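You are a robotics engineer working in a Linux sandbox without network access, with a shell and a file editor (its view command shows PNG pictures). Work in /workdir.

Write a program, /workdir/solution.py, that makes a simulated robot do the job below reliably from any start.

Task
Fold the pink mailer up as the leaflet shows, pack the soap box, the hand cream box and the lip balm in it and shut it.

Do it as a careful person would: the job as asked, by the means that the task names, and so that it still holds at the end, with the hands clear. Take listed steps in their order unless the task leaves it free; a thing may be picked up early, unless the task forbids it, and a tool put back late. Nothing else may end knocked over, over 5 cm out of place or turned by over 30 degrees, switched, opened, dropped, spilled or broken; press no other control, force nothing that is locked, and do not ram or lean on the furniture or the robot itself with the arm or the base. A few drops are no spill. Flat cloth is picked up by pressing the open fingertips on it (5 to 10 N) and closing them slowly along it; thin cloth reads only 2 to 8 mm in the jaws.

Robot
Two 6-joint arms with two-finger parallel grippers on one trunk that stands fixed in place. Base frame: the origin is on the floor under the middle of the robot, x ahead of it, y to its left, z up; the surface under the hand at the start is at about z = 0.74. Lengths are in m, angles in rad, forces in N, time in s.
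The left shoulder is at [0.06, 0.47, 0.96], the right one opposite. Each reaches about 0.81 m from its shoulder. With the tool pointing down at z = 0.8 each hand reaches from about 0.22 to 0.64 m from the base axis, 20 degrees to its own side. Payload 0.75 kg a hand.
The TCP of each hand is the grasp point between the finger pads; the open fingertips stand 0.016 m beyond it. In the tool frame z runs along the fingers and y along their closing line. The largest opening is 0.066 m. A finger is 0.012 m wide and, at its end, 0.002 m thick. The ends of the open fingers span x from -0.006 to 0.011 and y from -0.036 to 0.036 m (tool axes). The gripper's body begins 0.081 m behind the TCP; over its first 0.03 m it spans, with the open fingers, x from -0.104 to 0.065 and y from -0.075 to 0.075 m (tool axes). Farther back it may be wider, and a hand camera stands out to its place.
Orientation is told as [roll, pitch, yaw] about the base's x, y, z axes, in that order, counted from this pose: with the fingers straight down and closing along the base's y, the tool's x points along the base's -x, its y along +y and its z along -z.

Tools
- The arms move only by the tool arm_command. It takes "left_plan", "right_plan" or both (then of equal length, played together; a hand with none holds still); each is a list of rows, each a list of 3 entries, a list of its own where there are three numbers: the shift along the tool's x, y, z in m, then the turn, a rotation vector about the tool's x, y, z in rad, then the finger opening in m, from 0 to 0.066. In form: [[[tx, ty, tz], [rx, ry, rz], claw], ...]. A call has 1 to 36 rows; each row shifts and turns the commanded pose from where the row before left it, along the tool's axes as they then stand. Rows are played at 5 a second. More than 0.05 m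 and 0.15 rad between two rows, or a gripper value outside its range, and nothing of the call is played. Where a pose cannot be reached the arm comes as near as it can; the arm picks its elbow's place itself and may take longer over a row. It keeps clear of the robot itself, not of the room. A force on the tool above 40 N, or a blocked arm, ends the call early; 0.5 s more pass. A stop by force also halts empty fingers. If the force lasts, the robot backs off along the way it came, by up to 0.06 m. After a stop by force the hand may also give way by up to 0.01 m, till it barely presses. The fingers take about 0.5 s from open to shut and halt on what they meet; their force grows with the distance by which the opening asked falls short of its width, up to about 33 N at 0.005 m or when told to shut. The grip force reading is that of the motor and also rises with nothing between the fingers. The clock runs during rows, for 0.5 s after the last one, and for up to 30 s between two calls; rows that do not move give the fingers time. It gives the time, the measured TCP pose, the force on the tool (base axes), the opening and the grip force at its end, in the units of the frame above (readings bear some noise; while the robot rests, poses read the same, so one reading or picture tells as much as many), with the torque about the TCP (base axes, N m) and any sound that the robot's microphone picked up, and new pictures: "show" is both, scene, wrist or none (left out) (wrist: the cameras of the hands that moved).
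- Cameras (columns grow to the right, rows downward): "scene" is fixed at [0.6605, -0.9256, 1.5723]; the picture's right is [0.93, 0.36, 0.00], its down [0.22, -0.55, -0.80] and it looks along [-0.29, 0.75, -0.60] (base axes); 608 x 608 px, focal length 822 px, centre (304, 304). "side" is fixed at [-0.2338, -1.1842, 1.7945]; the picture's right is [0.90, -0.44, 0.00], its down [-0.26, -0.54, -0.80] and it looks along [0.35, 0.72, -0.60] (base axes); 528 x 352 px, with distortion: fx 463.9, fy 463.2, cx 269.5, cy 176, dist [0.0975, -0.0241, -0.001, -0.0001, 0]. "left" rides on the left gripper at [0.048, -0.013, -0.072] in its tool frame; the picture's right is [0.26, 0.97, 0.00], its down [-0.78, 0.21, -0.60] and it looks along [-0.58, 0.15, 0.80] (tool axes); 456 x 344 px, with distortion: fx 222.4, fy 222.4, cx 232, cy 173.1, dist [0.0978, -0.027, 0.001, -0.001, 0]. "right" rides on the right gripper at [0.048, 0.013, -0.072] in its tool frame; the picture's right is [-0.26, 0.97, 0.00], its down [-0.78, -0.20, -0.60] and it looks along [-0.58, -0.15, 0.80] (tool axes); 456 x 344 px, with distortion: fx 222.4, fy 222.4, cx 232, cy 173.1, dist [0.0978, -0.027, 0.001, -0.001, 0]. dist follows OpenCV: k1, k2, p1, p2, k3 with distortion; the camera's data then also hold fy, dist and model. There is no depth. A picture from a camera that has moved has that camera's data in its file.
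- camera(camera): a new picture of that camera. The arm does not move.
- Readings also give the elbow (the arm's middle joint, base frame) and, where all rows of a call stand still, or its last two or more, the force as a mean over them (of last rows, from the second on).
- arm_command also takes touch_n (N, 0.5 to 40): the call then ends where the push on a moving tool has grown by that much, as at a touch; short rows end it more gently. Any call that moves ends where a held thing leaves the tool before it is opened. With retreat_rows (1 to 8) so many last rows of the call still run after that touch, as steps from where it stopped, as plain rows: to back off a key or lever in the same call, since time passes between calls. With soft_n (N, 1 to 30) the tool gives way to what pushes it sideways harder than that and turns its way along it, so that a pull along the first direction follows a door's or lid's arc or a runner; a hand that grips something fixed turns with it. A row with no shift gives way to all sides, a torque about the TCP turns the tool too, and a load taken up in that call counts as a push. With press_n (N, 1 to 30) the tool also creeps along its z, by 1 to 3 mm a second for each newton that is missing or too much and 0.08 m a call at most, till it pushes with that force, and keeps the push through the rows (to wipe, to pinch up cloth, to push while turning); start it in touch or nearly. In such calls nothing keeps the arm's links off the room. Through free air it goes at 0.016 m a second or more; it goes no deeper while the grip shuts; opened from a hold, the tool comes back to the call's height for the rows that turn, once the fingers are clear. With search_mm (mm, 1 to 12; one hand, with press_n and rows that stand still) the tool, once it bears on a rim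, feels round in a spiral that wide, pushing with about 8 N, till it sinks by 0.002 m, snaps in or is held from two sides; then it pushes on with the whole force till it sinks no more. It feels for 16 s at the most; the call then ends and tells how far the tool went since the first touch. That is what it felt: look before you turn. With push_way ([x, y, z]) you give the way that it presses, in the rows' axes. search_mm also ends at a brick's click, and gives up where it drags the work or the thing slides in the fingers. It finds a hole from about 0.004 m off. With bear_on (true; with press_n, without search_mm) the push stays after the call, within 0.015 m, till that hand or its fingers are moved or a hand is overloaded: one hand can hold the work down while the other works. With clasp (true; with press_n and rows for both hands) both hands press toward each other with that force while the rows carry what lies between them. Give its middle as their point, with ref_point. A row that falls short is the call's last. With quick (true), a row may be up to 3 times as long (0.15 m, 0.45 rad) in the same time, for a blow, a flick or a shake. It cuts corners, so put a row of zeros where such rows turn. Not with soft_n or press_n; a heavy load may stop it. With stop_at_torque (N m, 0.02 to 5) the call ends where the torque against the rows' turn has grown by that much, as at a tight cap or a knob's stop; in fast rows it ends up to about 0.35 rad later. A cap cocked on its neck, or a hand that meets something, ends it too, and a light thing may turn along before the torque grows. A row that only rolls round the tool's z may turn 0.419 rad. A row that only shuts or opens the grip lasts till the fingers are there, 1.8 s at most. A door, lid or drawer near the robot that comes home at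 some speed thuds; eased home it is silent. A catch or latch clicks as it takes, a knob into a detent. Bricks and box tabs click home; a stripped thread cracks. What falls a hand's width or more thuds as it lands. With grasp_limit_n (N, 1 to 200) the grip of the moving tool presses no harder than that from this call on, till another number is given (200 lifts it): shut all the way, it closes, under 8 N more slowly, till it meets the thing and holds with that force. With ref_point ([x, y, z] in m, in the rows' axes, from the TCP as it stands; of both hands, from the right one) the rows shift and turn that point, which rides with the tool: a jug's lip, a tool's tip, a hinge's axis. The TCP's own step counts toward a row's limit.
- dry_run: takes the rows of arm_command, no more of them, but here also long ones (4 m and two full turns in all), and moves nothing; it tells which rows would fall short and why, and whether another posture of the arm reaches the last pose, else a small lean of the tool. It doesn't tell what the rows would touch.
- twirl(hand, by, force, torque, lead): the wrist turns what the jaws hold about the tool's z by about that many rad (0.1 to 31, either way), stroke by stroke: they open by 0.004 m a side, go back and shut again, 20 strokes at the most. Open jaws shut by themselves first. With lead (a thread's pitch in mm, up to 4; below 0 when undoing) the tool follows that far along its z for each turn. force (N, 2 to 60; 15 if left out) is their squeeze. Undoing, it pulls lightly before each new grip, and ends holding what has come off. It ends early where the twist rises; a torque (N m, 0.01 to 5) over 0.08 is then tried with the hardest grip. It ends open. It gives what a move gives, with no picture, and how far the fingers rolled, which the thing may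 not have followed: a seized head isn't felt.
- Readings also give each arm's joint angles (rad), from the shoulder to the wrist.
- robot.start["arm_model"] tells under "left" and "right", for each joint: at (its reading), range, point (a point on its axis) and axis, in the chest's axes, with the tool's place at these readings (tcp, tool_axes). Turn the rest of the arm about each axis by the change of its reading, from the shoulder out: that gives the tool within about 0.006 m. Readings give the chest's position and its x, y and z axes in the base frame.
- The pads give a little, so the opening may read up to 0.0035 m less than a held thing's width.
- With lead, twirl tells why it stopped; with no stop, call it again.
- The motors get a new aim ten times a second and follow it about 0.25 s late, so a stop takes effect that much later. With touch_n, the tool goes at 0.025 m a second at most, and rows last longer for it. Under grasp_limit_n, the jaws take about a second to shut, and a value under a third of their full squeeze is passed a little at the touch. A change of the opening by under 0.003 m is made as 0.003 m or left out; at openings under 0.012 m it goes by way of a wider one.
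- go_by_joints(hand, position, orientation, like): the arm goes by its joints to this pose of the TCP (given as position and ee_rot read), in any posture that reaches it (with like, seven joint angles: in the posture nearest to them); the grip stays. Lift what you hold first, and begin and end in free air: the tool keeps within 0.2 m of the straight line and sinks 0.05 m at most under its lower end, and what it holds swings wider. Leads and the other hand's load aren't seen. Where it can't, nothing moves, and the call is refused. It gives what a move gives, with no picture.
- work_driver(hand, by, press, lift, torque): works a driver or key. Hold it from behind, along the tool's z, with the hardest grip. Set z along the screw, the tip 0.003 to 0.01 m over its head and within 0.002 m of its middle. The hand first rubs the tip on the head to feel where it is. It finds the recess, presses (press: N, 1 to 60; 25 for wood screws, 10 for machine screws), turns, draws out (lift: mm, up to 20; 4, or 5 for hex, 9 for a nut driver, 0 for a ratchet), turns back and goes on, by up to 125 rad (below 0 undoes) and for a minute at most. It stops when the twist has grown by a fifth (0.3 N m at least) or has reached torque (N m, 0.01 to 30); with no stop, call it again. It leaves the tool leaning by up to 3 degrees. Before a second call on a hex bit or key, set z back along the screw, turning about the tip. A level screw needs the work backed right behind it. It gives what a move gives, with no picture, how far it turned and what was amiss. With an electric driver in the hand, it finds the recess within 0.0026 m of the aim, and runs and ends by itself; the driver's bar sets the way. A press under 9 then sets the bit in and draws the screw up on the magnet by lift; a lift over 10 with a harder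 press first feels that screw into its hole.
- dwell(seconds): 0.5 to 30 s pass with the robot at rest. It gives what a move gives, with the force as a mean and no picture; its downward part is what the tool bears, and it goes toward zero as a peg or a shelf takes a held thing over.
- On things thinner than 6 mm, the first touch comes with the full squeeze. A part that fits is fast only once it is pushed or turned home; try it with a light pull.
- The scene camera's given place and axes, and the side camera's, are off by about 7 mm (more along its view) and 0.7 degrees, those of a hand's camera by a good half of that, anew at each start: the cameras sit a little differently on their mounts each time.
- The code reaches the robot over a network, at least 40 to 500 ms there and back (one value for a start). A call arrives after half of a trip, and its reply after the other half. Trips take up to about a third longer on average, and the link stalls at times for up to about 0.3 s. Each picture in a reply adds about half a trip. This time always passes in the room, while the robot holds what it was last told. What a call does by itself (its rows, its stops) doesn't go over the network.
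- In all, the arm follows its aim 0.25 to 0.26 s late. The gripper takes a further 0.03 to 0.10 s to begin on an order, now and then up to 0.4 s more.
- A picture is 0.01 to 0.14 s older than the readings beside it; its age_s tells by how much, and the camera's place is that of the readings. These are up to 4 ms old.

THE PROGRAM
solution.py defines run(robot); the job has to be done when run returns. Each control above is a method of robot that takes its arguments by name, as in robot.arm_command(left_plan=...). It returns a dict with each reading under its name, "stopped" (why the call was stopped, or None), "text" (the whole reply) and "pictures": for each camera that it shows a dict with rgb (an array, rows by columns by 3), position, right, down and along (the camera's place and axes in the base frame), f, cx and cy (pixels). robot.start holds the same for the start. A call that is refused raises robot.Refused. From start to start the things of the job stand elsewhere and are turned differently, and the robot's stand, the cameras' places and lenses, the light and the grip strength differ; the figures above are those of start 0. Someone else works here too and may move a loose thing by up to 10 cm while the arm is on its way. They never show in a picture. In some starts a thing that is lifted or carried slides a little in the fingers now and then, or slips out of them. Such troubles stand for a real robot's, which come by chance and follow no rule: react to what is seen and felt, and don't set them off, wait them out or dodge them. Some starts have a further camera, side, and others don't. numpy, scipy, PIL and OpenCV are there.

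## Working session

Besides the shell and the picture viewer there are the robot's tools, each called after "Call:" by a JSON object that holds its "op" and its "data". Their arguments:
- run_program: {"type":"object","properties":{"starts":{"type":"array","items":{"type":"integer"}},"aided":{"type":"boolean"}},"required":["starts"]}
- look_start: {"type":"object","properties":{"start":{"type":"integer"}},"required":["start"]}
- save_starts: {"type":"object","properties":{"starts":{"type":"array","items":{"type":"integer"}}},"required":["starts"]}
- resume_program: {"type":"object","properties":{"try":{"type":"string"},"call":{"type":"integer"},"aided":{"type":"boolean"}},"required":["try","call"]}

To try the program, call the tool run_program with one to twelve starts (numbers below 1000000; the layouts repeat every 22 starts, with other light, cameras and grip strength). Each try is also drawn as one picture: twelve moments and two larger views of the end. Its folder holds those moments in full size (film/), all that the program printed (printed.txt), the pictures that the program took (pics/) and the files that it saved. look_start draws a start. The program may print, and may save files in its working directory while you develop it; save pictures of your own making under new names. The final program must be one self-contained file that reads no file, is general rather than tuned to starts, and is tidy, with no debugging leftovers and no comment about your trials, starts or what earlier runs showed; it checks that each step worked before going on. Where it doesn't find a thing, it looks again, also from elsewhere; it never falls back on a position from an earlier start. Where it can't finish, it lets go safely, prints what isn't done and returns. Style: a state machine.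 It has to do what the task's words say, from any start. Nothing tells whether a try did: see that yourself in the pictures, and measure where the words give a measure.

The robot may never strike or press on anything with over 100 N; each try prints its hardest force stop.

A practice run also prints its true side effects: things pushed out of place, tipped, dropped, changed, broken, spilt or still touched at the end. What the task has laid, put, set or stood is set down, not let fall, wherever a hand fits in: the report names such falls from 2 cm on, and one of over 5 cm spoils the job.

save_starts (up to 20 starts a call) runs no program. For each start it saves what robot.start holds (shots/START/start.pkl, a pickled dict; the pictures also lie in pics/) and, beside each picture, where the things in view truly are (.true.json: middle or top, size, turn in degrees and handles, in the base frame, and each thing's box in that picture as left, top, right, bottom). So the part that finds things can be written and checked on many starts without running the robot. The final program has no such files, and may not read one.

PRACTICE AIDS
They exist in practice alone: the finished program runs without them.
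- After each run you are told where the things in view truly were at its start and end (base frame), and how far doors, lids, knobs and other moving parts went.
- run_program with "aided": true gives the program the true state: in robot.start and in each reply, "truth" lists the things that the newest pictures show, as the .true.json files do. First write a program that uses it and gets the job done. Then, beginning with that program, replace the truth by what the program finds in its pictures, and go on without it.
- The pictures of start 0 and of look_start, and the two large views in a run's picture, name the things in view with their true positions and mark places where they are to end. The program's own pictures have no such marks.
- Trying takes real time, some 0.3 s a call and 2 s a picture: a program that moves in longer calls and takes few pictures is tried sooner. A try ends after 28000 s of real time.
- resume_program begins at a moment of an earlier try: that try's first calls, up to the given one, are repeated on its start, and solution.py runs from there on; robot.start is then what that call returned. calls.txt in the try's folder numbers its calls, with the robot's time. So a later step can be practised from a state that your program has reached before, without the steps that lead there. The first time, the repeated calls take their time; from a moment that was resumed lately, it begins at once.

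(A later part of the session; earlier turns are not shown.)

```bash
cd /workdir; ls -R runs | head -60; cut -c1-330 runs/003_start9/printed.txt; head -20 runs/003_start9/calls.txt | cut -c1-200
```

```text
runs:
003_start9

runs/003_start9:
calls.txt
film
film.png
pics
printed.txt
solution.py

runs/003_start9/film:
00_0s.png
01_4s.png
02_9s.png
03_14s.png
04_19s.png
05_25s.png
06_25s.png
07_27s.png
08_32s.png
09_37s.png
10_40s.png
11_42s.png

runs/003_start9/pics:
000_left.json
000_left.png
000_right.json
000_right.png
000_scene.json
000_scene.png
000_side.json
000_side.png
004_left.json
004_left.png
004_scene.json
004_scene.png
031_left.json
031_left.png
033_left.json
033_left.png
033_scene.json
033_scene.png
052_left.json
052_left.png
053_scene.json
053_scene.png
/workdir/runs/003_start9 ['.link', 'solution.py', 'printed.txt', 'pics']
['stopped', 'text', 'time_s', 'left_position', 'left_ee_rot', 'left_wrist_force', 'left_moment', 'left_finger_gap', 'left_grasp_force', 'left_joint angles', 'left_elbow', 'right_position', 'right_ee_rot', 'right_wrist_force', 'right_moment', 'right_finger_gap', 'right_grasp_force', 'right_joint angles', 'right_elbow', 'chest pos
start 0.0 None [0.3317, 0.1233, 0.9877] [0.018, 0.014, -0.003] [-0.8, -0.1, -0.2] | [0.4271, -0.259, 0.9907] [-0.01, 0.018, 0.004] [0.7, 0.5, 0.4]
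zero 0.8 None [0.3319, 0.123, 0.9877] [0.016, 0.012, -0.004] [0.7, -0.1, -0.3] | [0.4273, -0.2589, 0.9907] [-0.008, 0.016, 0.004] [0.1, 0.2, -0.2]
zero 1.6 None [0.3319, 0.123, 0.9877] [0.016, 0.012, -0.004] [-0.1, -0.9, 0.5] | [0.4273, -0.2589, 0.9907] [-0.008, 0.016, 0.004] [0.6, 0.4, 0.1]
zero 2.5 None [0.3319, 0.123, 0.9877] [0.016, 0.012, -0.004] [0.5, -0.2, 0.1] | [0.4273, -0.2589, 0.9907] [-0.008, 0.016, 0.004] [0.8, 0.6, 0.5]
time_s: 2.5
left_position: [0.3319, 0.123, 0.9877]
left_ee_rot: [0.016, 0.012, -0.004]
left_wrist_force: [0.5, -0.2, 0.1]
left_mean force: [0.67, -0.62, 0.15]
left_moment: [0.05, 0.02, 0.0]
left_finger_gap: 0.0659
left_grasp_force: 0.3
left_joint angles: [0.906, 0.307, 0.0, 1.4, 0.0, 1.456, 0.902]
left_elbow: [0.1509, 0.3541, 1.2279]
right_position: [0.4273, -0.2589, 0.9907]
right_ee_rot: [-0.008, 0.016, 0.004]
right_wrist_force: [0.8, 0.6, 0.5]
right_mean force: [0.73, 0.27, 0.11]
right_moment: [-0.05, 0.04, -0.03]
right_finger_gap: 0.0659
right_grasp_force: 0.0
right_joint angles: [0.522, 0.246, 0.0, 1.478, 0.0, 1.436, 0.517]
right_elbow: [0.1739, -0.405, 1.2359]
left joints allow a turn about the tool's z of: [3.84, -2.094]
chest position: [-0.0, -0.0001, 0.9601]
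chest axes: [[1.0, 0.0, 0.0], [0.0, 1.0, 0.0], [0.0, 0.0, 1.0]]
down 3.9 None [0.334, 0.0995, 0.9062] [-0.007, -0.007, -0.002] [0.8, 0.1, 0.4] | [0.4273, -0.2589, 0.9907] [-0.008, 0.016, 0.004] [0.4, 0.7, 0.3]
time_s: 3.9
left_position: [0.334, 0.0995, 0.9062]
left_ee_rot: [-0.007, -0.007, -0.002]
left_wrist_force: [0.8, 0.1, 0.4]
left_moment: [0.02, -0.06, -0.05]
left_finger_gap: 0.0659
left_grasp_force: 0.2
left_joint angles: [0.934, 0.422, 0.0, 1.501, 0.0, 1.208, 0.932]
left_elbow: [0.165, 0.3269, 1.2091]
right_position: [0.4273, -0.2589, 0.9907]
right_ee_rot: [-0.008, 0.016, 0.004]
right_wrist_force: [0.4, 0.7, 0.3]
right_moment: [-0.02, 0.0, -0.02]
right_finger_gap: 0.0659
right_grasp_force: 0.0
right_joint angles: [0.522, 0.246, 0.0, 1.478, 0.0, 1.436, 0.517]
right_elbow: [0.1739, -0.405, 1.2359]
left joints allow a turn about the tool's z of: [4.014, -2.094]
chest position: [-0.0, -0.0001, 0.9601]
chest axes: [[1.0, 0.0, 0.0], [0.0, 1.0, 0.0], [0.0, 0.0, 1.0]]
zero 4.9 None [0.3342, 0.0993, 0.9058] [-0.009, -0.007, -0.002] [0.7, -0.3, 0.8] | [0.4273, -0.2589, 0.9907] [-0.008, 0.016, 0.004] [1.4, 0.9, 1.0]
zero 5.7 None [0.3342, 0.0993, 0.9058] [-0.009, -0.007, -0.002] [0.5, -0.5, 0.4] | [0.4273, -0.2589, 0.9907] [-0.008, 0.016, 0.004] [0.8, 1.1, -0.1]
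zero 6.6 None [0.3342, 0.0993, 0.9058] [-0.009, -0.007, -0.002] [-0.1, 0.6, 1.0] | [0.4273, -0.2589, 0.9907] [-0.008, 0.016, 0.004] [-0.5, -0.3, 0.9]
z 0.002 7.4 None [0.3339, 0.0998, 0.9038] [-0.009, -0.009, -0.002] [0.7, 0.0, 0.6] | [0.4273, -0.2589, 0.9907] [-0.008, 0.016, 0.004] [0.1, 0.3, -0.7]
z 0.002 8.2 None [0.3337, 0.0997, 0.9017] [-0.009, -0.007, -0.002] [0.8, 0.3, 0.6] | [0.4273, -0.2589, 0.9907] [-0.008, 0.016, 0.004] [1.4, 0.4, 0.3]
z 0.002 9.1 None [0.3337, 0.0995, 0.9] [-0.009, -0.009, 0.0] [0.1, -0.4, 1.3] | [0.4273, -0.2589, 0.9907] [-0.008, 0.016, 0.004] [1.7, 1.0, 1.0]
z 0.002 9.9 None [0.3333, 0.099, 0.8983] [-0.009, -0.009, -0.002] [0.3, 0.3, 0.7] | [0.4273, -0.2589, 0.9907] [-0.008, 0.016, 0.004] [0.5, 0.4, -0.2]
z 0.002 10.9 None [0.3337, 0.0987, 0.8965] [-0.009, -0.009, -0.002] [0.8, -0.3, 0.9] | [0.4273, -0.2589, 0.9907] [-0.008, 0.016, 0.004] [1.5, 0.9, 0.1]
z -0.002 11.7 None [0.3331, 0.0998, 0.8954] [-0.007, -0.007, -0.002] [0.0, 0.5, -0.1] | [0.4273, -0.2589, 0.9907] [-0.008, 0.016, 0.004] [0.8, 1.1, 0.9]
z -0.002 12.5 None [0.3323, 0.1007, 0.8953] [-0.002, -0.002, -0.002] [-0.5, 2.0, -0.2] | [0.4273, -0.2589, 0.9907] [-0.008, 0.016, 0.004] [0.3, 0.9, 0.8]
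z -0.002 13.4 None [0.3317, 0.1014, 0.8955] [0.002, 0.0, -0.002] [-0.4, 1.2, -0.6] | [0.4273, -0.2589, 0.9907] [-0.008, 0.016, 0.004] [0.4, 0.7, 0.1]
z -0.002 14.2 None [0.3313, 0.1018, 0.8955] [0.005, 0.002, -0.002] [-0.3, 0.4, 0.3] | [0.4273, -0.2589, 0.9907] [-0.008, 0.016, 0.004] [1.5, 1.0, -0.3]
z -0.002 15.0 None [0.3304, 0.1029, 0.8954] [0.01, 0.005, -0.002] [-1.3, 1.6, -1.1] | [0.4273, -0.2589, 0.9907] [-0.008, 0.016, 0.004] [1.2, 1.4, -0.1]
x 0.002 15.9 None [0.3298, 0.1026, 0.8955] [0.011, 0.007, -0.002] [0.5, -0.7, -0.1] | [0.4273, -0.2589, 0.9907] [-0.008, 0.016, 0.004] [0.6, 1.1, 0.9]
x 0.002 16.7 None [0.3291, 0.1015, 0.8956] [0.009, 0.005, -0.002] [1.6, -2.1, -0.4] | [0.4273, -0.2589, 0.9907] [-0.008, 0.016, 0.004] [0.7, -0.3, 0.3]
x 0.002 17.5 None [0.3285, 0.1011, 0.895] [0.009, 0.005, -0.002] [1.2, -3.1, 0.0] | [0.4273, -0.2589, 0.9907] [-0.008, 0.016, 0.004] [0.8, 0.2, -0.2]
x 0.002 18.4 None [0.3257, 0.1005, 0.8949] [0.009, 0.005, -0.002] [1.8, -3.1, -0.3] | [0.4273, -0.2589, 0.9907] [-0.008, 0.016, 0.004] [0.7, -0.5, 0.2]
x 0.002 19.2 None [0.3238, 0.1014, 0.895] [0.011, 0.005, -0.002] [1.9, -1.7, -0.3] | [0.4273, -0.2589, 0.9907] [-0.008, 0.016, 0.004] [-0.1, 0.6, -0.5]
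x -0.002 20.0 None [0.3238, 0.1014, 0.895] [0.011, 0.005, -0.002] [1.4, -1.3, -0.3] | [0.4273, -0.2589, 0.9907] [-0.008, 0.016, 0.004] [0.8, 0.1, 0.1]
x -0.002 20.9 None [0.3238, 0.1014, 0.895] [0.011, 0.005, -0.002] [0.9, -0.6, 0.2] | [0.4273, -0.2589, 0.9907] [-0.008, 0.016, 0.004] [-0.3, 0.2, -0.3]
x -0.002 21.7 None [0.3238, 0.1014, 0.895] [0.011, 0.005, -0.002] [-0.6, -0.1, -0.9] | [0.4273, -0.2589, 0.9907] [-0.008, 0.016, 0.004] [0.8, 0.8, 1.0]
x -0.002 22.6 None [0.3241, 0.1006, 0.8963] [0.011, 0.005, -0.003] [-1.5, 0.9, -0.4] | [0.4273, -0.2589, 0.9907] [-0.008, 0.016, 0.004] [1.1, 1.1, 0.4]
x -0.002 23.4 None [0.3268, 0.1005, 0.8981] [0.007, 0.003, -0.003] [-1.5, 1.2, -1.4] | [0.4273, -0.2589, 0.9907] [-0.008, 0.016, 0.004] [-0.7, 0.8, 0.0]
shut 25.0 None [0.3272, 0.1001, 0.8984] [0.005, 0.002, -0.005] [-0.1, 2.4, -0.4] | [0.4273, -0.2589, 0.9907] [-0.008, 0.016, 0.004] [0.1, 0.8, 0.2]
time_s: 25.0
left_position: [0.3272, 0.1001, 0.8984]
left_ee_rot: [0.005, 0.002, -0.005]
left_wrist_force: [-0.1, 2.4, -0.4]
left_mean force: [-1.03, 0.63, -0.37]
left_moment: [0.0, -0.04, 0.02]
left_finger_gap: 0.0
left_grasp_force: 14.8
left_joint angles: [0.946, 0.426, 0.0, 1.522, 0.0, 1.201, 0.941]
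left_elbow: [0.1638, 0.3259, 1.209]
right_position: [0.4273, -0.2589, 0.9907]
right_ee_rot: [-0.008, 0.016, 0.004]
right_wrist_force: [0.1, 0.8, 0.2]
right_mean force: [0.65, 0.27, 0.24]
right_moment: [-0.01, 0.02, 0.0]
right_finger_gap: 0.0659
right_grasp_force: 0.1
right_joint angles: [0.522, 0.246, 0.0, 1.478, 0.002, 1.436, 0.517]
right_elbow: [0.1739, -0.405, 1.2359]
left joints allow a turn about the tool's z of: [4.014, -2.094]
chest position: [-0.0, -0.0001, 0.9601]
chest axes: [[1.0, 0.0, 0.0], [0.0, 1.0, 0.0], [0.0, 0.0, 1.0]]
down 26.5 None [0.332, 0.0542, 0.8023] [0.005, 0.002, -0.004] [-0.5, 2.3, 0.9] | [0.4273, -0.2589, 0.9907] [-0.008, 0.016, 0.004] [0.4, 0.2, -0.5]
down 0.796 27.5 None [0.3327, 0.053, 0.7982] [0.003, 0.0, -0.004] [-1.5, 2.3, 0.9] | [0.4273, -0.2589, 0.9907] [-0.008, 0.016, 0.004] [0.8, -0.6, 0.3]
down 0.792 28.4 None [0.3328, 0.052, 0.7946] [0.003, 0.0, -0.004] [-2.7, 1.8, 0.2] | [0.4273, -0.2589, 0.9907] [-0.008, 0.016, 0.004] [0.6, 0.3, 0.0]
down 0.788 29.2 None [0.3338, 0.0506, 0.7927] [-0.004, -0.005, -0.003] [-0.2, 1.6, 0.7] | [0.4273, -0.2589, 0.9907] [-0.008, 0.016, 0.004] [0.1, -0.3, 0.0]
down 0.784 30.0 None [0.334, 0.0501, 0.7899] [-0.005, -0.007, -0.003] [-0.2, -0.1, 0.3] | [0.4273, -0.2589, 0.9907] [-0.008, 0.016, 0.004] [0.5, 0.7, 0.6]
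down 0.780 30.9 None [0.3344, 0.0499, 0.7848] [-0.005, -0.005, -0.004] [-0.6, 1.1, 1.0] | [0.4273, -0.2589, 0.9907] [-0.008, 0.016, 0.004] [0.3, 0.1, 0.4]
down 0.776 31.7 None [0.3344, 0.0498, 0.7812] [-0.005, -0.005, -0.004] [0.6, 0.3, 0.8] | [0.4273, -0.2589, 0.9907] [-0.008, 0.016, 0.004] [0.1, -0.1, 0.8]
down 0.772 32.5 None [0.3344, 0.0497, 0.7772] [-0.005, -0.005, -0.002] [-0.5, 1.6, 1.3] | [0.4273, -0.2589, 0.9907] [-0.008, 0.016, 0.004] [1.0, 1.9, 0.7]
down 0.768 33.4 None [0.3349, 0.0489, 0.7738] [-0.007, -0.007, -0.002] [-0.5, 0.1, -0.1] | [0.4273, -0.2589, 0.9907] [-0.008, 0.016, 0.004] [0.3, 1.0, 0.5]
down 0.764 34.2 None [0.3348, 0.0494, 0.7694] [-0.007, -0.007, -0.002] [0.3, 0.0, 1.1] | [0.4273, -0.2589, 0.9907] [-0.008, 0.016, 0.004] [0.8, -0.5, 0.4]
down 0.760 35.0 None [0.335, 0.049, 0.7667] [-0.007, -0.007, -0.002] [0.6, 0.0, 1.1] | [0.4273, -0.2589, 0.9907] [-0.008, 0.016, 0.004] [-0.2, 1.5, 0.7]
down 0.756 35.9 None [0.3349, 0.0492, 0.7626] [-0.007, -0.007, -0.002] [0.8, -0.5, 0.5] | [0.4273, -0.2589, 0.9907] [-0.008, 0.016, 0.004] [-0.6, 0.4, 0.9]
down 0.752 36.7 None [0.3352, 0.0492, 0.7577] [-0.007, -0.007, -0.002] [0.4, -0.8, 1.5] | [0.4273, -0.2589, 0.9907] [-0.008, 0.016, 0.004] [0.4, 0.2, 0.7]
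down 0.748 37.5 None [0.335, 0.0492, 0.7569] [-0.007, -0.009, -0.002] [-0.2, 2.3, 6.4] | [0.4273, -0.2589, 0.9907] [-0.008, 0.016, 0.004] [0.5, 0.7, -0.4]
down 0.744 38.4 None [0.3351, 0.0491, 0.7569] [-0.009, -0.009, -0.002] [-2.8, 4.7, 13.0] | [0.4273, -0.2589, 0.9907] [-0.008, 0.018, 0.004] [0.6, 0.7, 0.1]
down 0.740 39.2 None [0.3353, 0.0489, 0.7569] [-0.009, -0.009, -0.002] [-3.7, 8.0, 19.5] | [0.4273, -0.2589, 0.9907] [-0.008, 0.018, 0.004] [0.7, 1.0, 0.7]
down 0.736 40.1 None [0.336, 0.048, 0.7569] [-0.014, -0.012, -0.002] [-4.9, 8.0, 23.2] | [0.4273, -0.2588, 0.9907] [-0.008, 0.018, 0.004] [1.4, 0.8, -0.4]
taken ['stopped', 'text', 'taken', 'truth', 'pictures']
up 41.7 None [0.3301, 0.055, 0.8143] [0.021, 0.012, -0.003] [-0.8, 0.1, -0.7] | [0.4273, -0.2588, 0.9907] [-0.008, 0.018, 0.004] [1.3, 0.4, 0.8]
{'stopped': None, 'text': "left hand would fall short: row 1 (row 1: the arm would meet the robot's body; short by 0.159 m and 0.0 rad; no clear posture reaches the last pose from here)", 'left hand would fall short': "row 1 (row 1: the arm would meet the robot's body; short by 0.159 m and 0.0 rad; no clear posture reaches the l
1 0.8 s arm_command
2 1.6 s arm_command
3 2.5 s arm_command
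4 3.9 s arm_command
5 4.9 s arm_command
6 5.7 s arm_command
7 6.6 s arm_command
8 7.4 s arm_command
9 8.2 s arm_command
10 9.1 s arm_command
11 9.9 s arm_command
12 10.9 s arm_command
13 11.7 s arm_command
14 12.5 s arm_command
15 13.4 s arm_command
16 14.2 s arm_command
17 15.0 s arm_command
18 15.9 s arm_command
19 16.7 s arm_command
20 17.5 s arm_command
```

View /workdir/runs/003_start9/film.png

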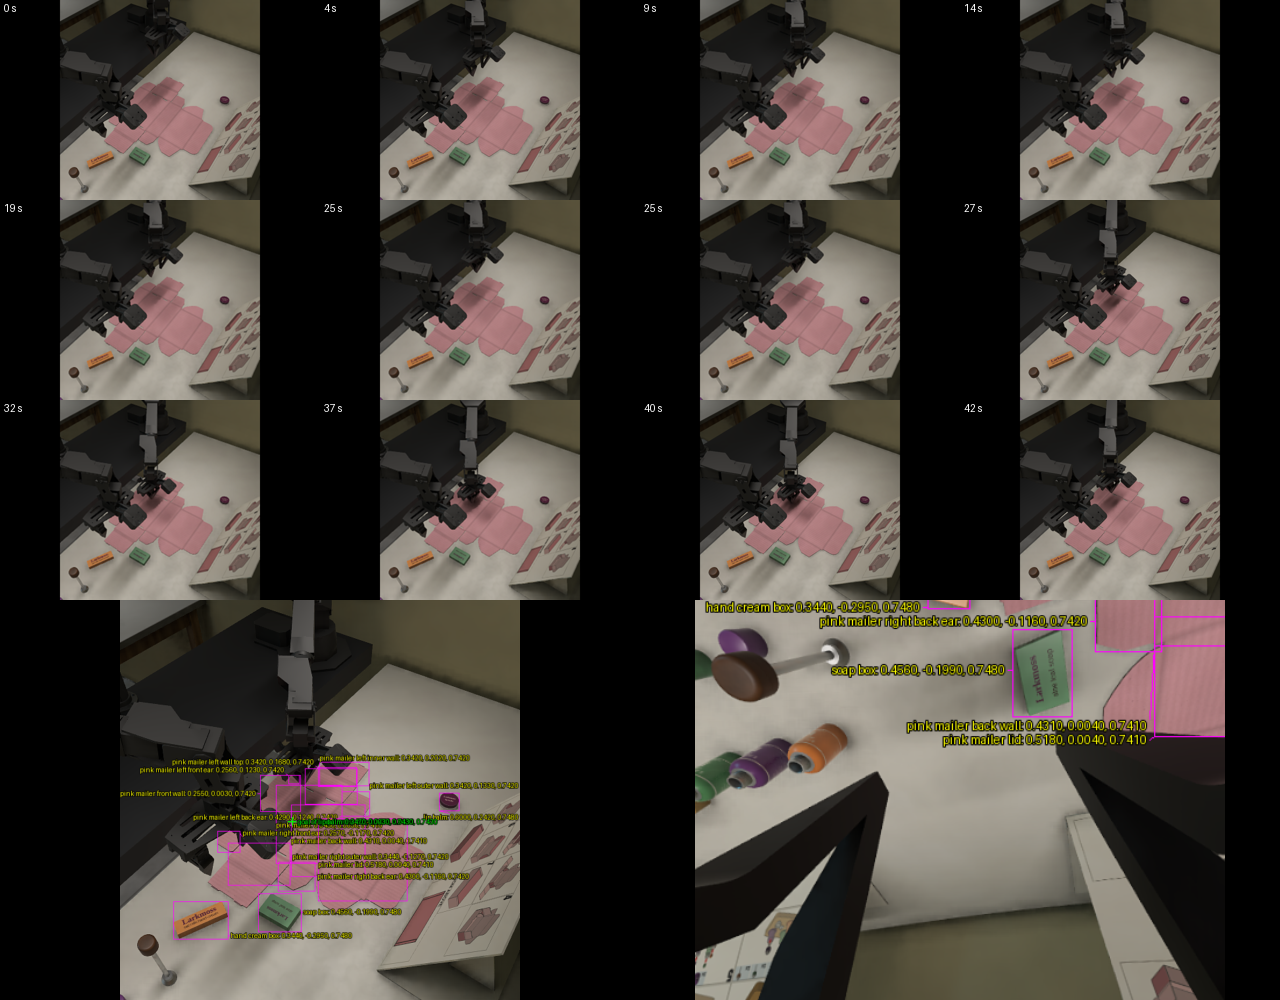

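```bash
cd /workdir; cat > mont.py <<'EOF'
import sys, cv2, numpy as np
def mont(files, out, cols=3, h=500):
    ims=[]
    for f in files:
        crop=None
        if '@' in f:
            f,c=f.split('@'); crop=list(map(int,c.split(',')))
        im=cv2.imread(f)
        if crop: im=im[crop[1]:crop[3],crop[0]:crop[2]]
        s=h/im.shape[0]; im=cv2.resize(im,None,fx=s,fy=s,interpolation=cv2.INTER_CUBIC)
        cv2.putText(im,f.split('/')[-1][:-4],(5,18),0,0.6,(0,255,255),1); ims.append(im[:h])
    rows=[np.hstack(ims[i:i+cols]) for i in range(0,len(ims),cols)]
    W=max(r.shape[1] for r in rows)
    cv2.imwrite(out,np.vstack([np.pad(r,((0,0),(0,W-r.shape[1]),(0,0))) for r in rows]))
if __name__=='__main__': mont(sys.argv[4:],sys.argv[1],int(sys.argv[2]),int(sys.argv[3]))
EOF
P=runs/003_start9/pics; python3 mont.py v/a.png 2 600 $P/004_left.png $P/033_left.png $P/052_left.png $P/053_scene.png@150,100,450,400
```

```text
(no output)
```

View /workdir/v/a.png

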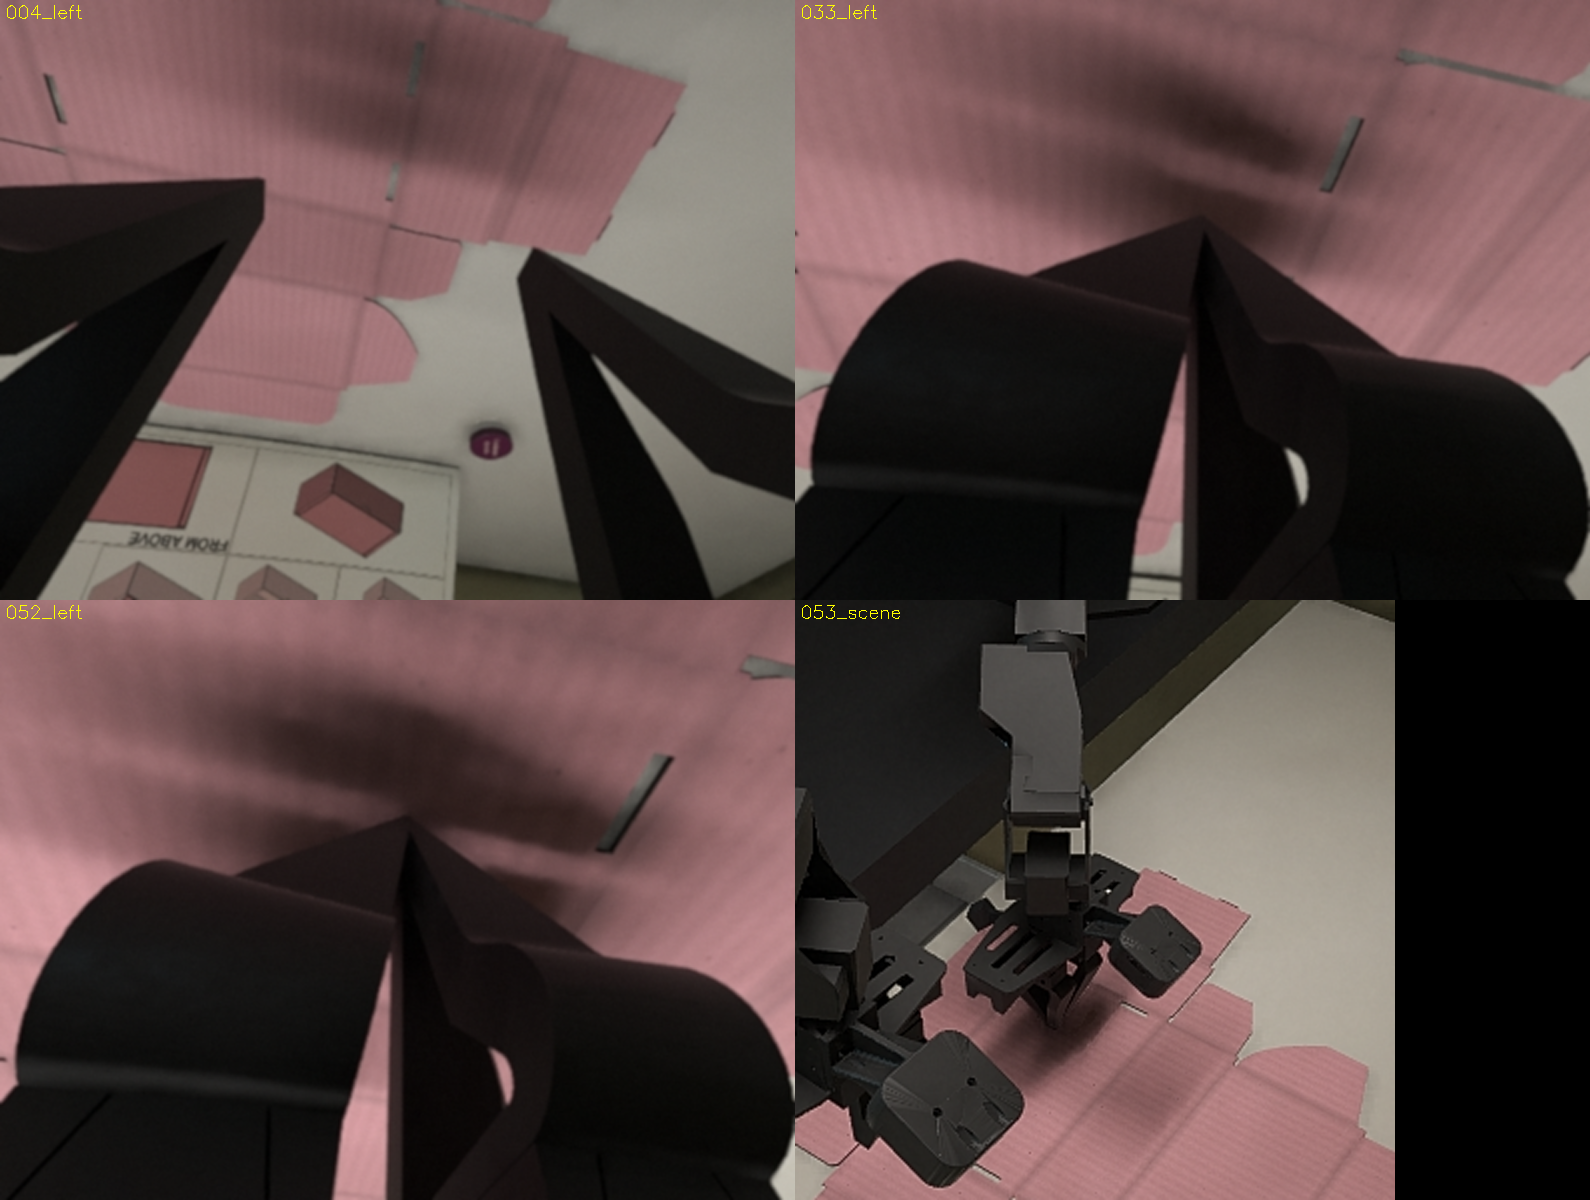

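```bash
cd /workdir; cat > geo.py <<'EOF'
import numpy as np, cv2, json, glob
def load(path):
    c=json.load(open(path[:-4]+'.json')); c={k:(np.array(v) if isinstance(v,list) else v) for k,v in c.items()}
    c['rgb']=cv2.imread(path)[:,:,::-1].copy(); return c
def proj(c,P):
    Q=(np.asarray(P,float)-c['position'])@np.array([c['right'],c['down'],c['along']]).T
    x=Q[...,0]/Q[...,2]; y=Q[...,1]/Q[...,2]
    if 'dist' in c:
        k1,k2,p1,p2,k3=c['dist']; r2=np.minimum(x*x+y*y,2.5); g=1+k1*r2+k2*r2*r2+k3*r2**3
        x,y=x*g+2*p1*x*y+p2*(r2+2*x*x), y*g+p1*(r2+2*y*y)+2*p2*x*y
    u=np.stack([c['f']*x+c['cx'],c.get('fy',c['f'])*y+c['cy']],-1); u[Q[...,2]<=0]=-1e4
    return u
def truth(i):
    th={}
    for f in glob.glob(f'/workdir/shots/{i}/pics/*.true.json'):
        for t in json.load(open(f))['things']: th[t['name']]=t
    return th
def rect(c,org,ex,ey,nx,ny,res):
    X,Y=np.meshgrid(np.arange(nx)*res,np.arange(ny)*res)
    P=np.array(org)+X[...,None]*np.array(ex)+Y[...,None]*np.array(ey)
    u=proj(c,P).astype(np.float32)
    return cv2.remap(c['rgb'],u[...,0],u[...,1],cv2.INTER_CUBIC)
EOF
python3 -c "
from geo import *
ims=[]
for i in [1,7,10,8,11,19]:
  c=load(f'shots/{i}/pics/000_scene.png')
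  im=rect(c,[0.9,0.6,0.74],[0,-1,0],[-1,0,0],600,450,0.002)
  for x in np.arange(0.1,0.9,0.1): cv2.line(im,(0,int((0.9-x)/0.002)),(600,int((0.9-x)/0.002)),(0,255,255),1); cv2.putText(im,'%.1f'%x,(0,int((0.9-x)/0.002)),0,0.4,(255,255,0))
  cv2.putText(im,str(i),(40,20),0,0.7,(255,255,0))
  ims.append(im[:,:,::-1])
cv2.imwrite('v/a.png',np.vstack([np.hstack(ims[:3]),np.hstack(ims[3:])]))
"
```

```text
(no output)
```

View /workdir/v/a.png

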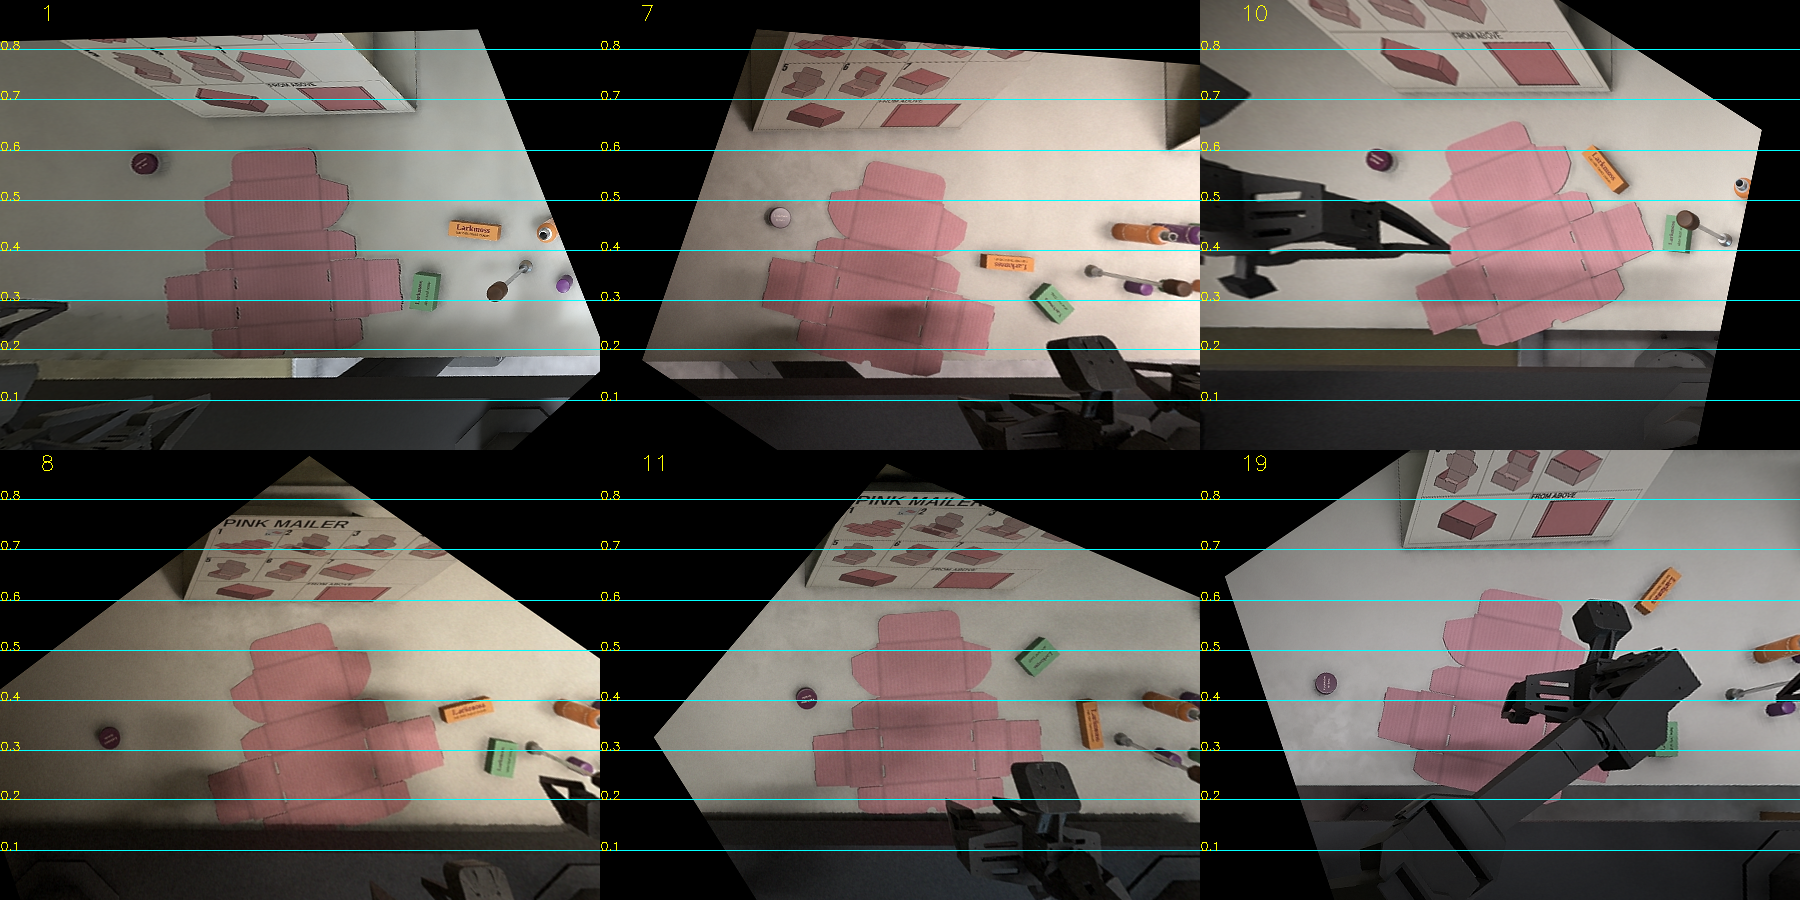

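```bash
cd /workdir; cat > dev.py <<'EOF'
import numpy as np, pickle, os
from scipy.spatial.transform import Rotation as Rot
np.set_printoptions(precision=4, suppress=True, linewidth=200)
R0 = np.diag([-1., 1, -1])
rad=np.radians
def V(*a): return np.array(a,float)
def rx(a): return Rot.from_euler('x',a,degrees=True).as_matrix()
def ry(a): return Rot.from_euler('y',a,degrees=True).as_matrix()
def rz(a): return Rot.from_euler('z',a,degrees=True).as_matrix()
LOG=open('log.txt','a') if 'runs' in os.getcwd() else None
def log(*a):
    print(*a,file=LOG,flush=True)
class Bot:
    def __init__(s, robot, cmd=None):
        s.robot=robot; s.r=robot.start; s.n=0
        s.cmd=cmd or {h:(*s.pose(h), float(np.clip(s.r[h+'_finger_gap'],0,0.066))) for h in ('left','right')}
        s.hist=[]
    @staticmethod
    def resume(robot, run, call):
        hist=pickle.load(open(f'/workdir/runs/{run}/hist.pkl','rb'))
        e=[x for x in hist if x['n']<=call][-1]
        b=Bot.__new__(Bot); b.robot=robot; b.r=e['r']; b.cmd=e['cmd']; b.n=call; b.hist=[x for x in hist if x['n']<=call]
        return b
    def pose(s,h):
        return np.array(s.r[h+'_position']), Rot.from_euler('xyz', s.r[h+'_ee_rot']).as_matrix() @ R0
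    def force(s,h): return np.array(s.r.get(h+'_mean force', s.r[h+'_wrist_force']))
    def pt(s,h,off):
        p,R=s.pose(h); return p+R@off
    def save(s): pickle.dump(s.hist,open('hist.pkl','wb'))
    def play(s, paths, step=0.03, turn=0.12, hold=0, **kw):
        hs=list(paths); K=len(paths[hs[0]]); rows={h:[] for h in hs}; cur=dict(s.cmd)
        for k in range(K):
            n=1
            for h in hs:
                p,R,g=paths[h][k]; rv=Rot.from_matrix(cur[h][1].T@R).as_rotvec()
                n=max(n,int(np.ceil(np.linalg.norm(p-cur[h][0])/step-1e-6)),int(np.ceil(np.linalg.norm(rv)/turn-1e-6)))
            for h in hs:
                p,R,g=paths[h][k]; p0,Ra,g0=cur[h]; g=g0 if g is None else g
                rv=Rot.from_matrix(Ra.T@R).as_rotvec()/n; Rr=Ra
                for i in range(n):
                    rows[h].append([(Rr.T@(p-p0)/n).tolist(),rv.tolist(),float(g)]); Rr=Rr@Rot.from_rotvec(rv).as_matrix()
                cur[h]=(np.array(p),R,g)
        for h in hs: rows[h]+= [[[0,0,0],[0,0,0],float(cur[h][2])]]*hold
        N=len(rows[hs[0]]); show=kw.pop('show',None)
        for i in range(0,N,36):
            k2=dict(kw)
            if show and i+36>=N: k2['show']=show
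            s.r=s.robot.arm_command(**{h+'_plan':rows[h][i:i+36] for h in hs},**k2); s.n+=1
            if s.r['stopped']:
                log('STOP',s.r['stopped'])
                for h in hs: cur[h]=(*s.pose(h),cur[h][2])
                break
        s.cmd=cur
        if 'short' in s.r['text']: log('SHORT',[l for l in s.r['text'].split('\n') if 'short' in l])
        if 'sound' in s.r['text'] or 'click' in s.r['text']: log('SOUND',[l for l in s.r['text'].split('\n') if 'sound' in l or 'click' in l])
        s.hist.append({'n':s.n,'cmd':dict(s.cmd),'r':{k:v for k,v in s.r.items() if k!='pictures'}})
        return s.r
    def go(s,h,p,R=None,g=None,off=None,**kw):
        R=s.cmd[h][1] if R is None else R
        p=np.array(p,float)-(R@off if off is not None else 0)
        return s.play({h:[(p,R,g)]},**kw)
    def by(s,h,d,g=None,**kw): return s.go(h,s.cmd[h][0]+np.array(d),None,g,**kw)
    def fine(s,h,p,off=None,tol=0.001,n=4,mask=(1,1,1)):
        for i in range(n):
            e=(np.array(p)-s.pt(h,off if off is not None else V(0,0,0)))*mask
            if np.linalg.norm(e)<tol: break
            s.by(h,e*0.9)
    def touch(s,h,d=(0,0,-1),f=3,step=0.002,n=25):
        d=np.array(d,float)
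        for i in range(n):
            s.by(h,d*step,hold=1)
            if -s.force(h)@d>f: return True
        return False
    def st(s,tag,h,off=None):
        p,R=s.pose(h); o=off if off is not None else V(0,0,0)
        log(f'#{s.n} {tag} t={s.r["time_s"]}',h[0],'pt',p+R@o,'lag',np.round((s.cmd[h][0]+s.cmd[h][1]@o-p-R@o)*1000,1),'F',s.force(h),'gap',s.r[h+'_finger_gap'])
    def look(s,cam='scene'):
        r=s.robot.camera(camera=cam); s.n+=1; s.tr(r); return r
    def tr(s,r=None):
        r=r or s.r; T=r.get('truth') or []
        log('   T:',', '.join((f"{t['name'][12:]} {t['now']:.0f}" if 'now' in t else f"M {t['centre']} {t['yaw']} tilt {t['tilt']}") for t in T if ('now' in t and abs(t['now'])>0.6) or t['name']=='pink mailer'))
EOF
cat > solution.py <<'EOF'
import sys; sys.path.insert(0,'/workdir')
from dev import *
def run(robot):
    b=Bot(robot); C=V(0.342,0.004,0.74)
    b.go('right',C+V(0,-0.05,0.05),R0,0.0); b.go('right',C+V(0,-0.05,0.022)); b.touch('right',f=8); b.st('press','right')
    R=rx(-52)@R0; tip=V(0.0025,0.034,0.016)
    b.go('left',C+V(0,0.25,0.12),R,0.066,off=tip); b.go('left',C+V(0,0.25,0.015),off=tip); b.fine('left',C+V(0,0.25,0.012),tip)
    b.touch('left',f=3); b.st('table','left',tip); b.look('left')
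    for i in range(14):
        b.by('left',V(0,-0.003,0),hold=1); b.st('slide','left',tip)
        if b.force('left')[1]>7: break
    b.look('left')
    for i in range(8):
        b.by('left',V(0,0,0.004),hold=1); b.st('up','left',tip)
    b.look('left'); b.look('scene')
    b.save()
EOF
```

```text
(no output)
```

Call:
{"op": "run_program", "data": {"starts": [9], "aided": true}}

```text
start 9: the program ran to its end; ended at 34 s after 33 calls; force stops 0; side effects: giveaway is still touched; picture: runs/004_start9/film.png
truly, at the start (base frame, m): pink mailer middle [0.342, 0.004, 0.741], turned -90.0 degrees; soap box middle [0.456, -0.199, 0.748], turned -177.0 degrees; pink mailer inside top [0.346, 0.005, 0.743], turned -90.0 degrees; hand cream box middle [0.344, -0.295, 0.748], turned 63.0 degrees; lip balm middle [0.6, 0.242, 0.748], turned 17.0 degrees; caddy handle middle [0.375, -0.405, 0.812], turned -180.0 degrees; pink mailer left outer wall middle [0.342, 0.134, 0.741], turned to -0.0 degrees (shut 90.0, open 0.0); pink mailer left wall top middle [0.341, 0.169, 0.741], turned to 0.0 degrees (shut 90.0, open 0.0); pink mailer left front ear middle [0.255, 0.124, 0.741], turned to -0.0 degrees (shut 90.0, open 0.0); pink mailer left inner wall middle [0.341, 0.204, 0.741], turned to 0.0 degrees (shut 90.0, open 0.0); pink mailer left back ear middle [0.428, 0.125, 0.741], turned to 0.0 degrees (shut 90.0, open 0.0); pink mailer right inner wall middle [0.344, -0.195, 0.741], turned to 0.0 degrees (shut 90.0, open 0.0); pink mailer right wall top middle [0.343, -0.16, 0.741], turned to 0.0 degrees (shut 90.0, open 0.0); pink mailer front wall middle [0.255, 0.004, 0.741], turned to 0.0 degrees (shut 90.0, open 0.0); pink mailer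 right back ear middle [0.43, -0.115, 0.741], turned to 0.0 degrees (shut 90.0, open 0.0); pink mailer back wall middle [0.431, 0.005, 0.741], turned to -0.0 degrees (shut 90.0, open 0.0)
truly, at the end (base frame, m): pink mailer middle [0.343, 0.005, 0.741], turned -90.0 degrees; soap box middle [0.456, -0.199, 0.748], turned -177.0 degrees; pink mailer inside top [0.347, 0.005, 0.743], turned -90.0 degrees; hand cream box middle [0.344, -0.295, 0.748], turned 63.0 degrees; lip balm middle [0.6, 0.242, 0.748], turned 17.0 degrees; pink mailer left inner wall middle [0.342, 0.204, 0.742], turned to -0.0 degrees (shut 90.0, open 0.0); pink mailer right outer wall middle [0.344, -0.125, 0.742], turned to 0.0 degrees (shut 90.0, open 0.0); pink mailer left wall top middle [0.342, 0.17, 0.742], turned to -0.0 degrees (shut 90.0, open 0.0); pink mailer right back ear middle [0.43, -0.114, 0.742], turned to 0.0 degrees (shut 90.0, open 0.0); pink mailer back wall middle [0.431, 0.006, 0.741], turned to -0.0 degrees (shut 90.0, open 0.0); pink mailer right wall top middle [0.344, -0.16, 0.742], turned to -0.0 degrees (shut 90.0, open 0.0); pink mailer right front ear middle [0.257, -0.115, 0.742], turned to 0.0 degrees (shut 90.0, open 0.0); pink mailer front wall middle [0.255, 0.005, 0.742], turned to 0.0 degrees (shut 90.0, open 0.0); pink mailer left outer wall middle [0.342, 0.135, 0.742], turned to 0.0 degrees (shut 90.0, open 0.0); pink mailer right inner wall middle [0.344, -0.194, 0.742], turned to -0.0 degrees (shut 90.0, open 0.0); pink mailer left back ear middle [0.429, 0.126, 0.742], turned to 0.0 degrees (shut 90.0, open 0.0)
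truly, parts that move: pink mailer left outer wall turns from 90 (shut) to 0 (open) degrees: -0 at the start, -0 to -0 on the way, 0 at the end; pink mailer left wall top turns from 90 (shut) to 0 (open) degrees: 0 at the start, 0 to 0 on the way, -0 at the end; pink mailer left front ear turns from 90 (shut) to 0 (open) degrees: -0 at the start, -0 to -0 on the way, -0 at the end; pink mailer left inner wall turns from 90 (shut) to 0 (open) degrees: 0 at the start, 0 to 0 on the way, -0 at the end; pink mailer left back ear turns from 90 (shut) to 0 (open) degrees: 0 at the start, 0 to 0 on the way, 0 at the end; pink mailer right inner wall turns from 90 (shut) to 0 (open) degrees: 0 at the start, 0 to 0 on the way, -0 at the end; pink mailer right wall top turns from 90 (shut) to 0 (open) degrees: 0 at the start, 0 to 0 on the way, -0 at the end; pink mailer front wall turns from 90 (shut) to 0 (open) degrees: 0 at the start, 0 to 0 on the way, 0 at the end
```

```bash
cd /workdir; cat > last.sh <<'EOF'
#!/bin/bash
# usage: last.sh [cols] [h]  -> log and montage of the last run's pictures
D=$(ls -dt runs/*/ | head -1); echo $D; cat $D/log.txt 2>/dev/null | cut -c1-260
F=$(ls $D/pics/*.png | grep -v /000_ | tail -${3:-12}); [ -n "$F" ] && python3 mont.py v/a.png ${1:-3} ${2:-400} $F
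EOF
chmod +x last.sh; ./last.sh 2 500
```

```text
runs/004_start9/
#6 press t=7.8 r pt [ 0.3445 -0.0484  0.7596] lag [-2.5  2.4 -5.6] F [-1.  -3.9 10.3] gap 0.0
#16 table t=19.4 l pt [0.3428 0.2541 0.741 ] lag [ 1.6  5.1 -4.5] F [-1.2  1.7  4. ] gap 0.0656
   T: M [0.343, 0.005, 0.741] -90.0 tilt 0
#18 slide t=20.6 l pt [0.343  0.2539 0.7409] lag [ 1.3  2.3 -4.4] F [-3.5  3.9  6.6] gap 0.0653
#19 slide t=21.6 l pt [0.3444 0.2532 0.7409] lag [-0.1 -0.  -4.4] F [-2.9  4.2  6.5] gap 0.0656
#20 slide t=22.7 l pt [0.3458 0.2518 0.741 ] lag [-1.5 -1.7 -4.5] F [-3.6  5.9  7.8] gap 0.0653
#21 slide t=23.7 l pt [0.3478 0.25   0.7408] lag [-3.4 -2.9 -4.3] F [-3.3  6.1  9. ] gap 0.0653
#22 slide t=24.8 l pt [0.3486 0.2483 0.7408] lag [-4.3 -4.1 -4.3] F [-2.8  8.3  9.2] gap 0.0651
   T: M [0.343, 0.005, 0.741] -90.0 tilt 0
#24 up t=26.0 l pt [0.3482 0.2473 0.7408] lag [-3.8 -3.1 -0.4] F [-0.4  1.2 -0.8] gap 0.0659
#25 up t=27.0 l pt [0.3431 0.2421 0.7414] lag [1.2 2.1 3. ] F [-0.6  0.6 -1.2] gap 0.0659
#26 up t=28.1 l pt [0.3446 0.2416 0.7463] lag [-0.2  2.6  2.1] F [ 0.7  0.  -0.8] gap 0.0659
#27 up t=29.1 l pt [0.3454 0.2415 0.7507] lag [-1.   2.7  1.7] F [ 1.3  0.1 -2.2] gap 0.0659
#28 up t=30.1 l pt [0.3453 0.2414 0.7549] lag [-0.9  2.8  1.5] F [ 1.1 -0.2 -2.2] gap 0.0659
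#29 up t=31.2 l pt [0.3453 0.2418 0.7592] lag [-0.9  2.4  1.2] F [ 1.1 -0.4 -1.7] gap 0.0659
#30 up t=32.2 l pt [0.3454 0.2416 0.7633] lag [-1.   2.6  1.1] F [ 0.  -1.  -2.4] gap 0.0659
#31 up t=33.3 l pt [0.3458 0.2416 0.7675] lag [-1.5  2.6  0.9] F [ 1.2 -0.2 -1.8] gap 0.0659
   T: M [0.343, 0.005, 0.741] -90.0 tilt 0
   T: M [0.343, 0.005, 0.741] -90.0 tilt 0
```

View /workdir/v/a.png

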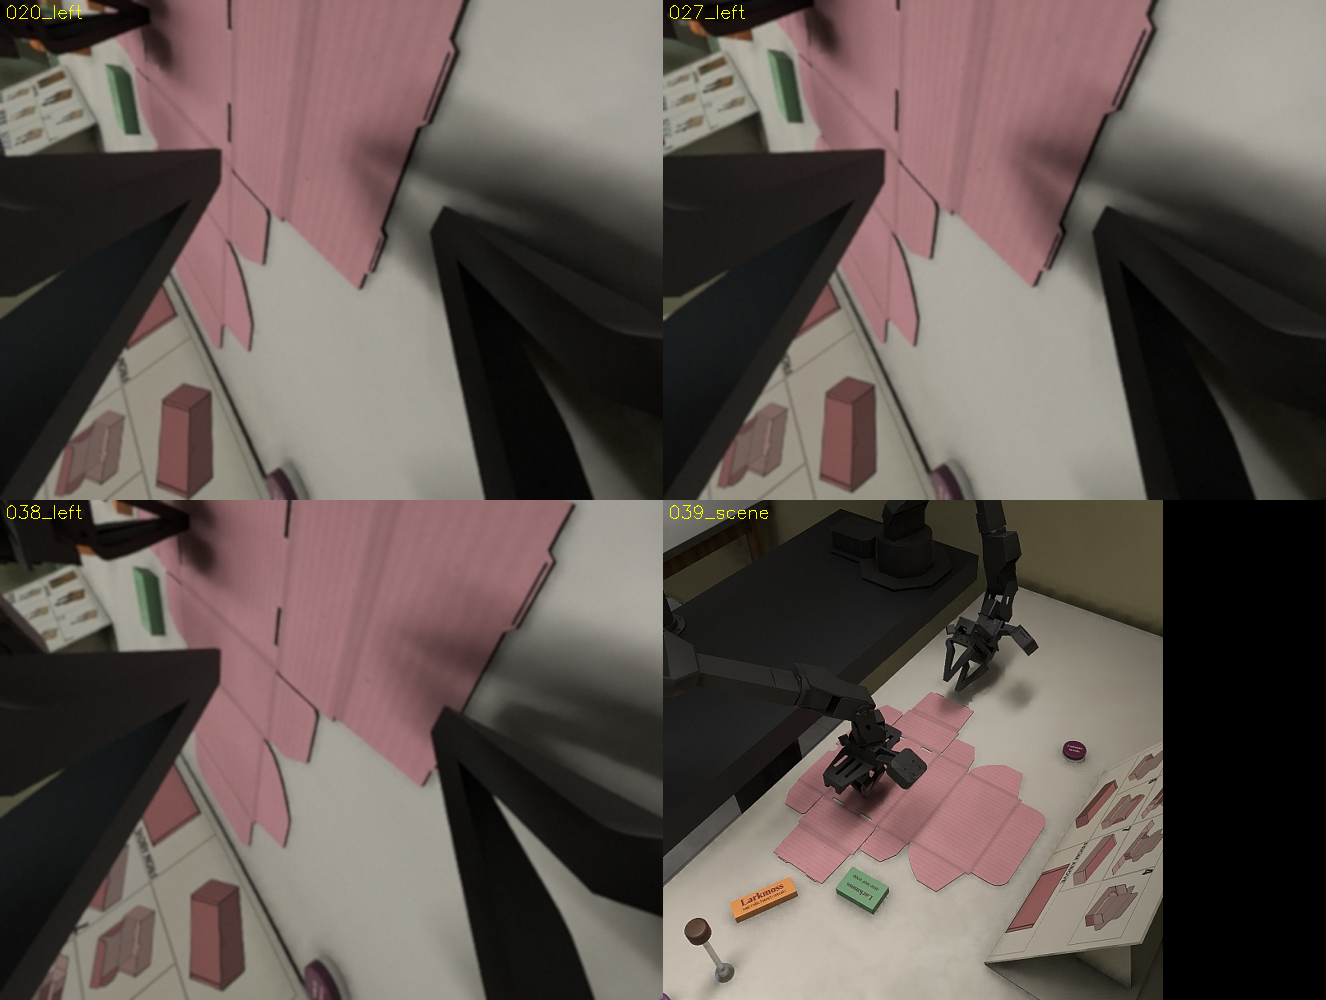

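```bash
cd /workdir; cat > solution.py <<'EOF'
import sys; sys.path.insert(0,'/workdir')
from dev import *
def run(robot):
    b=Bot.resume(robot,'004_start9',24); C=V(0.342,0.004,0.74)
    tip=V(0.0025,0.034,0.016)
    b.by('left',V(0,0,-0.001))
    for i in range(14):
        b.by('left',V(0,-0.003,0),hold=1); b.st('slide','left',tip)
        if b.force('left')[1]>12: break
    b.look('left')
    for i in range(8):
        b.by('left',V(0,0,0.004),hold=1); b.st('up','left',tip)
    b.look('left'); b.look('scene')
    b.save()
EOF
```

```text
(no output)
```

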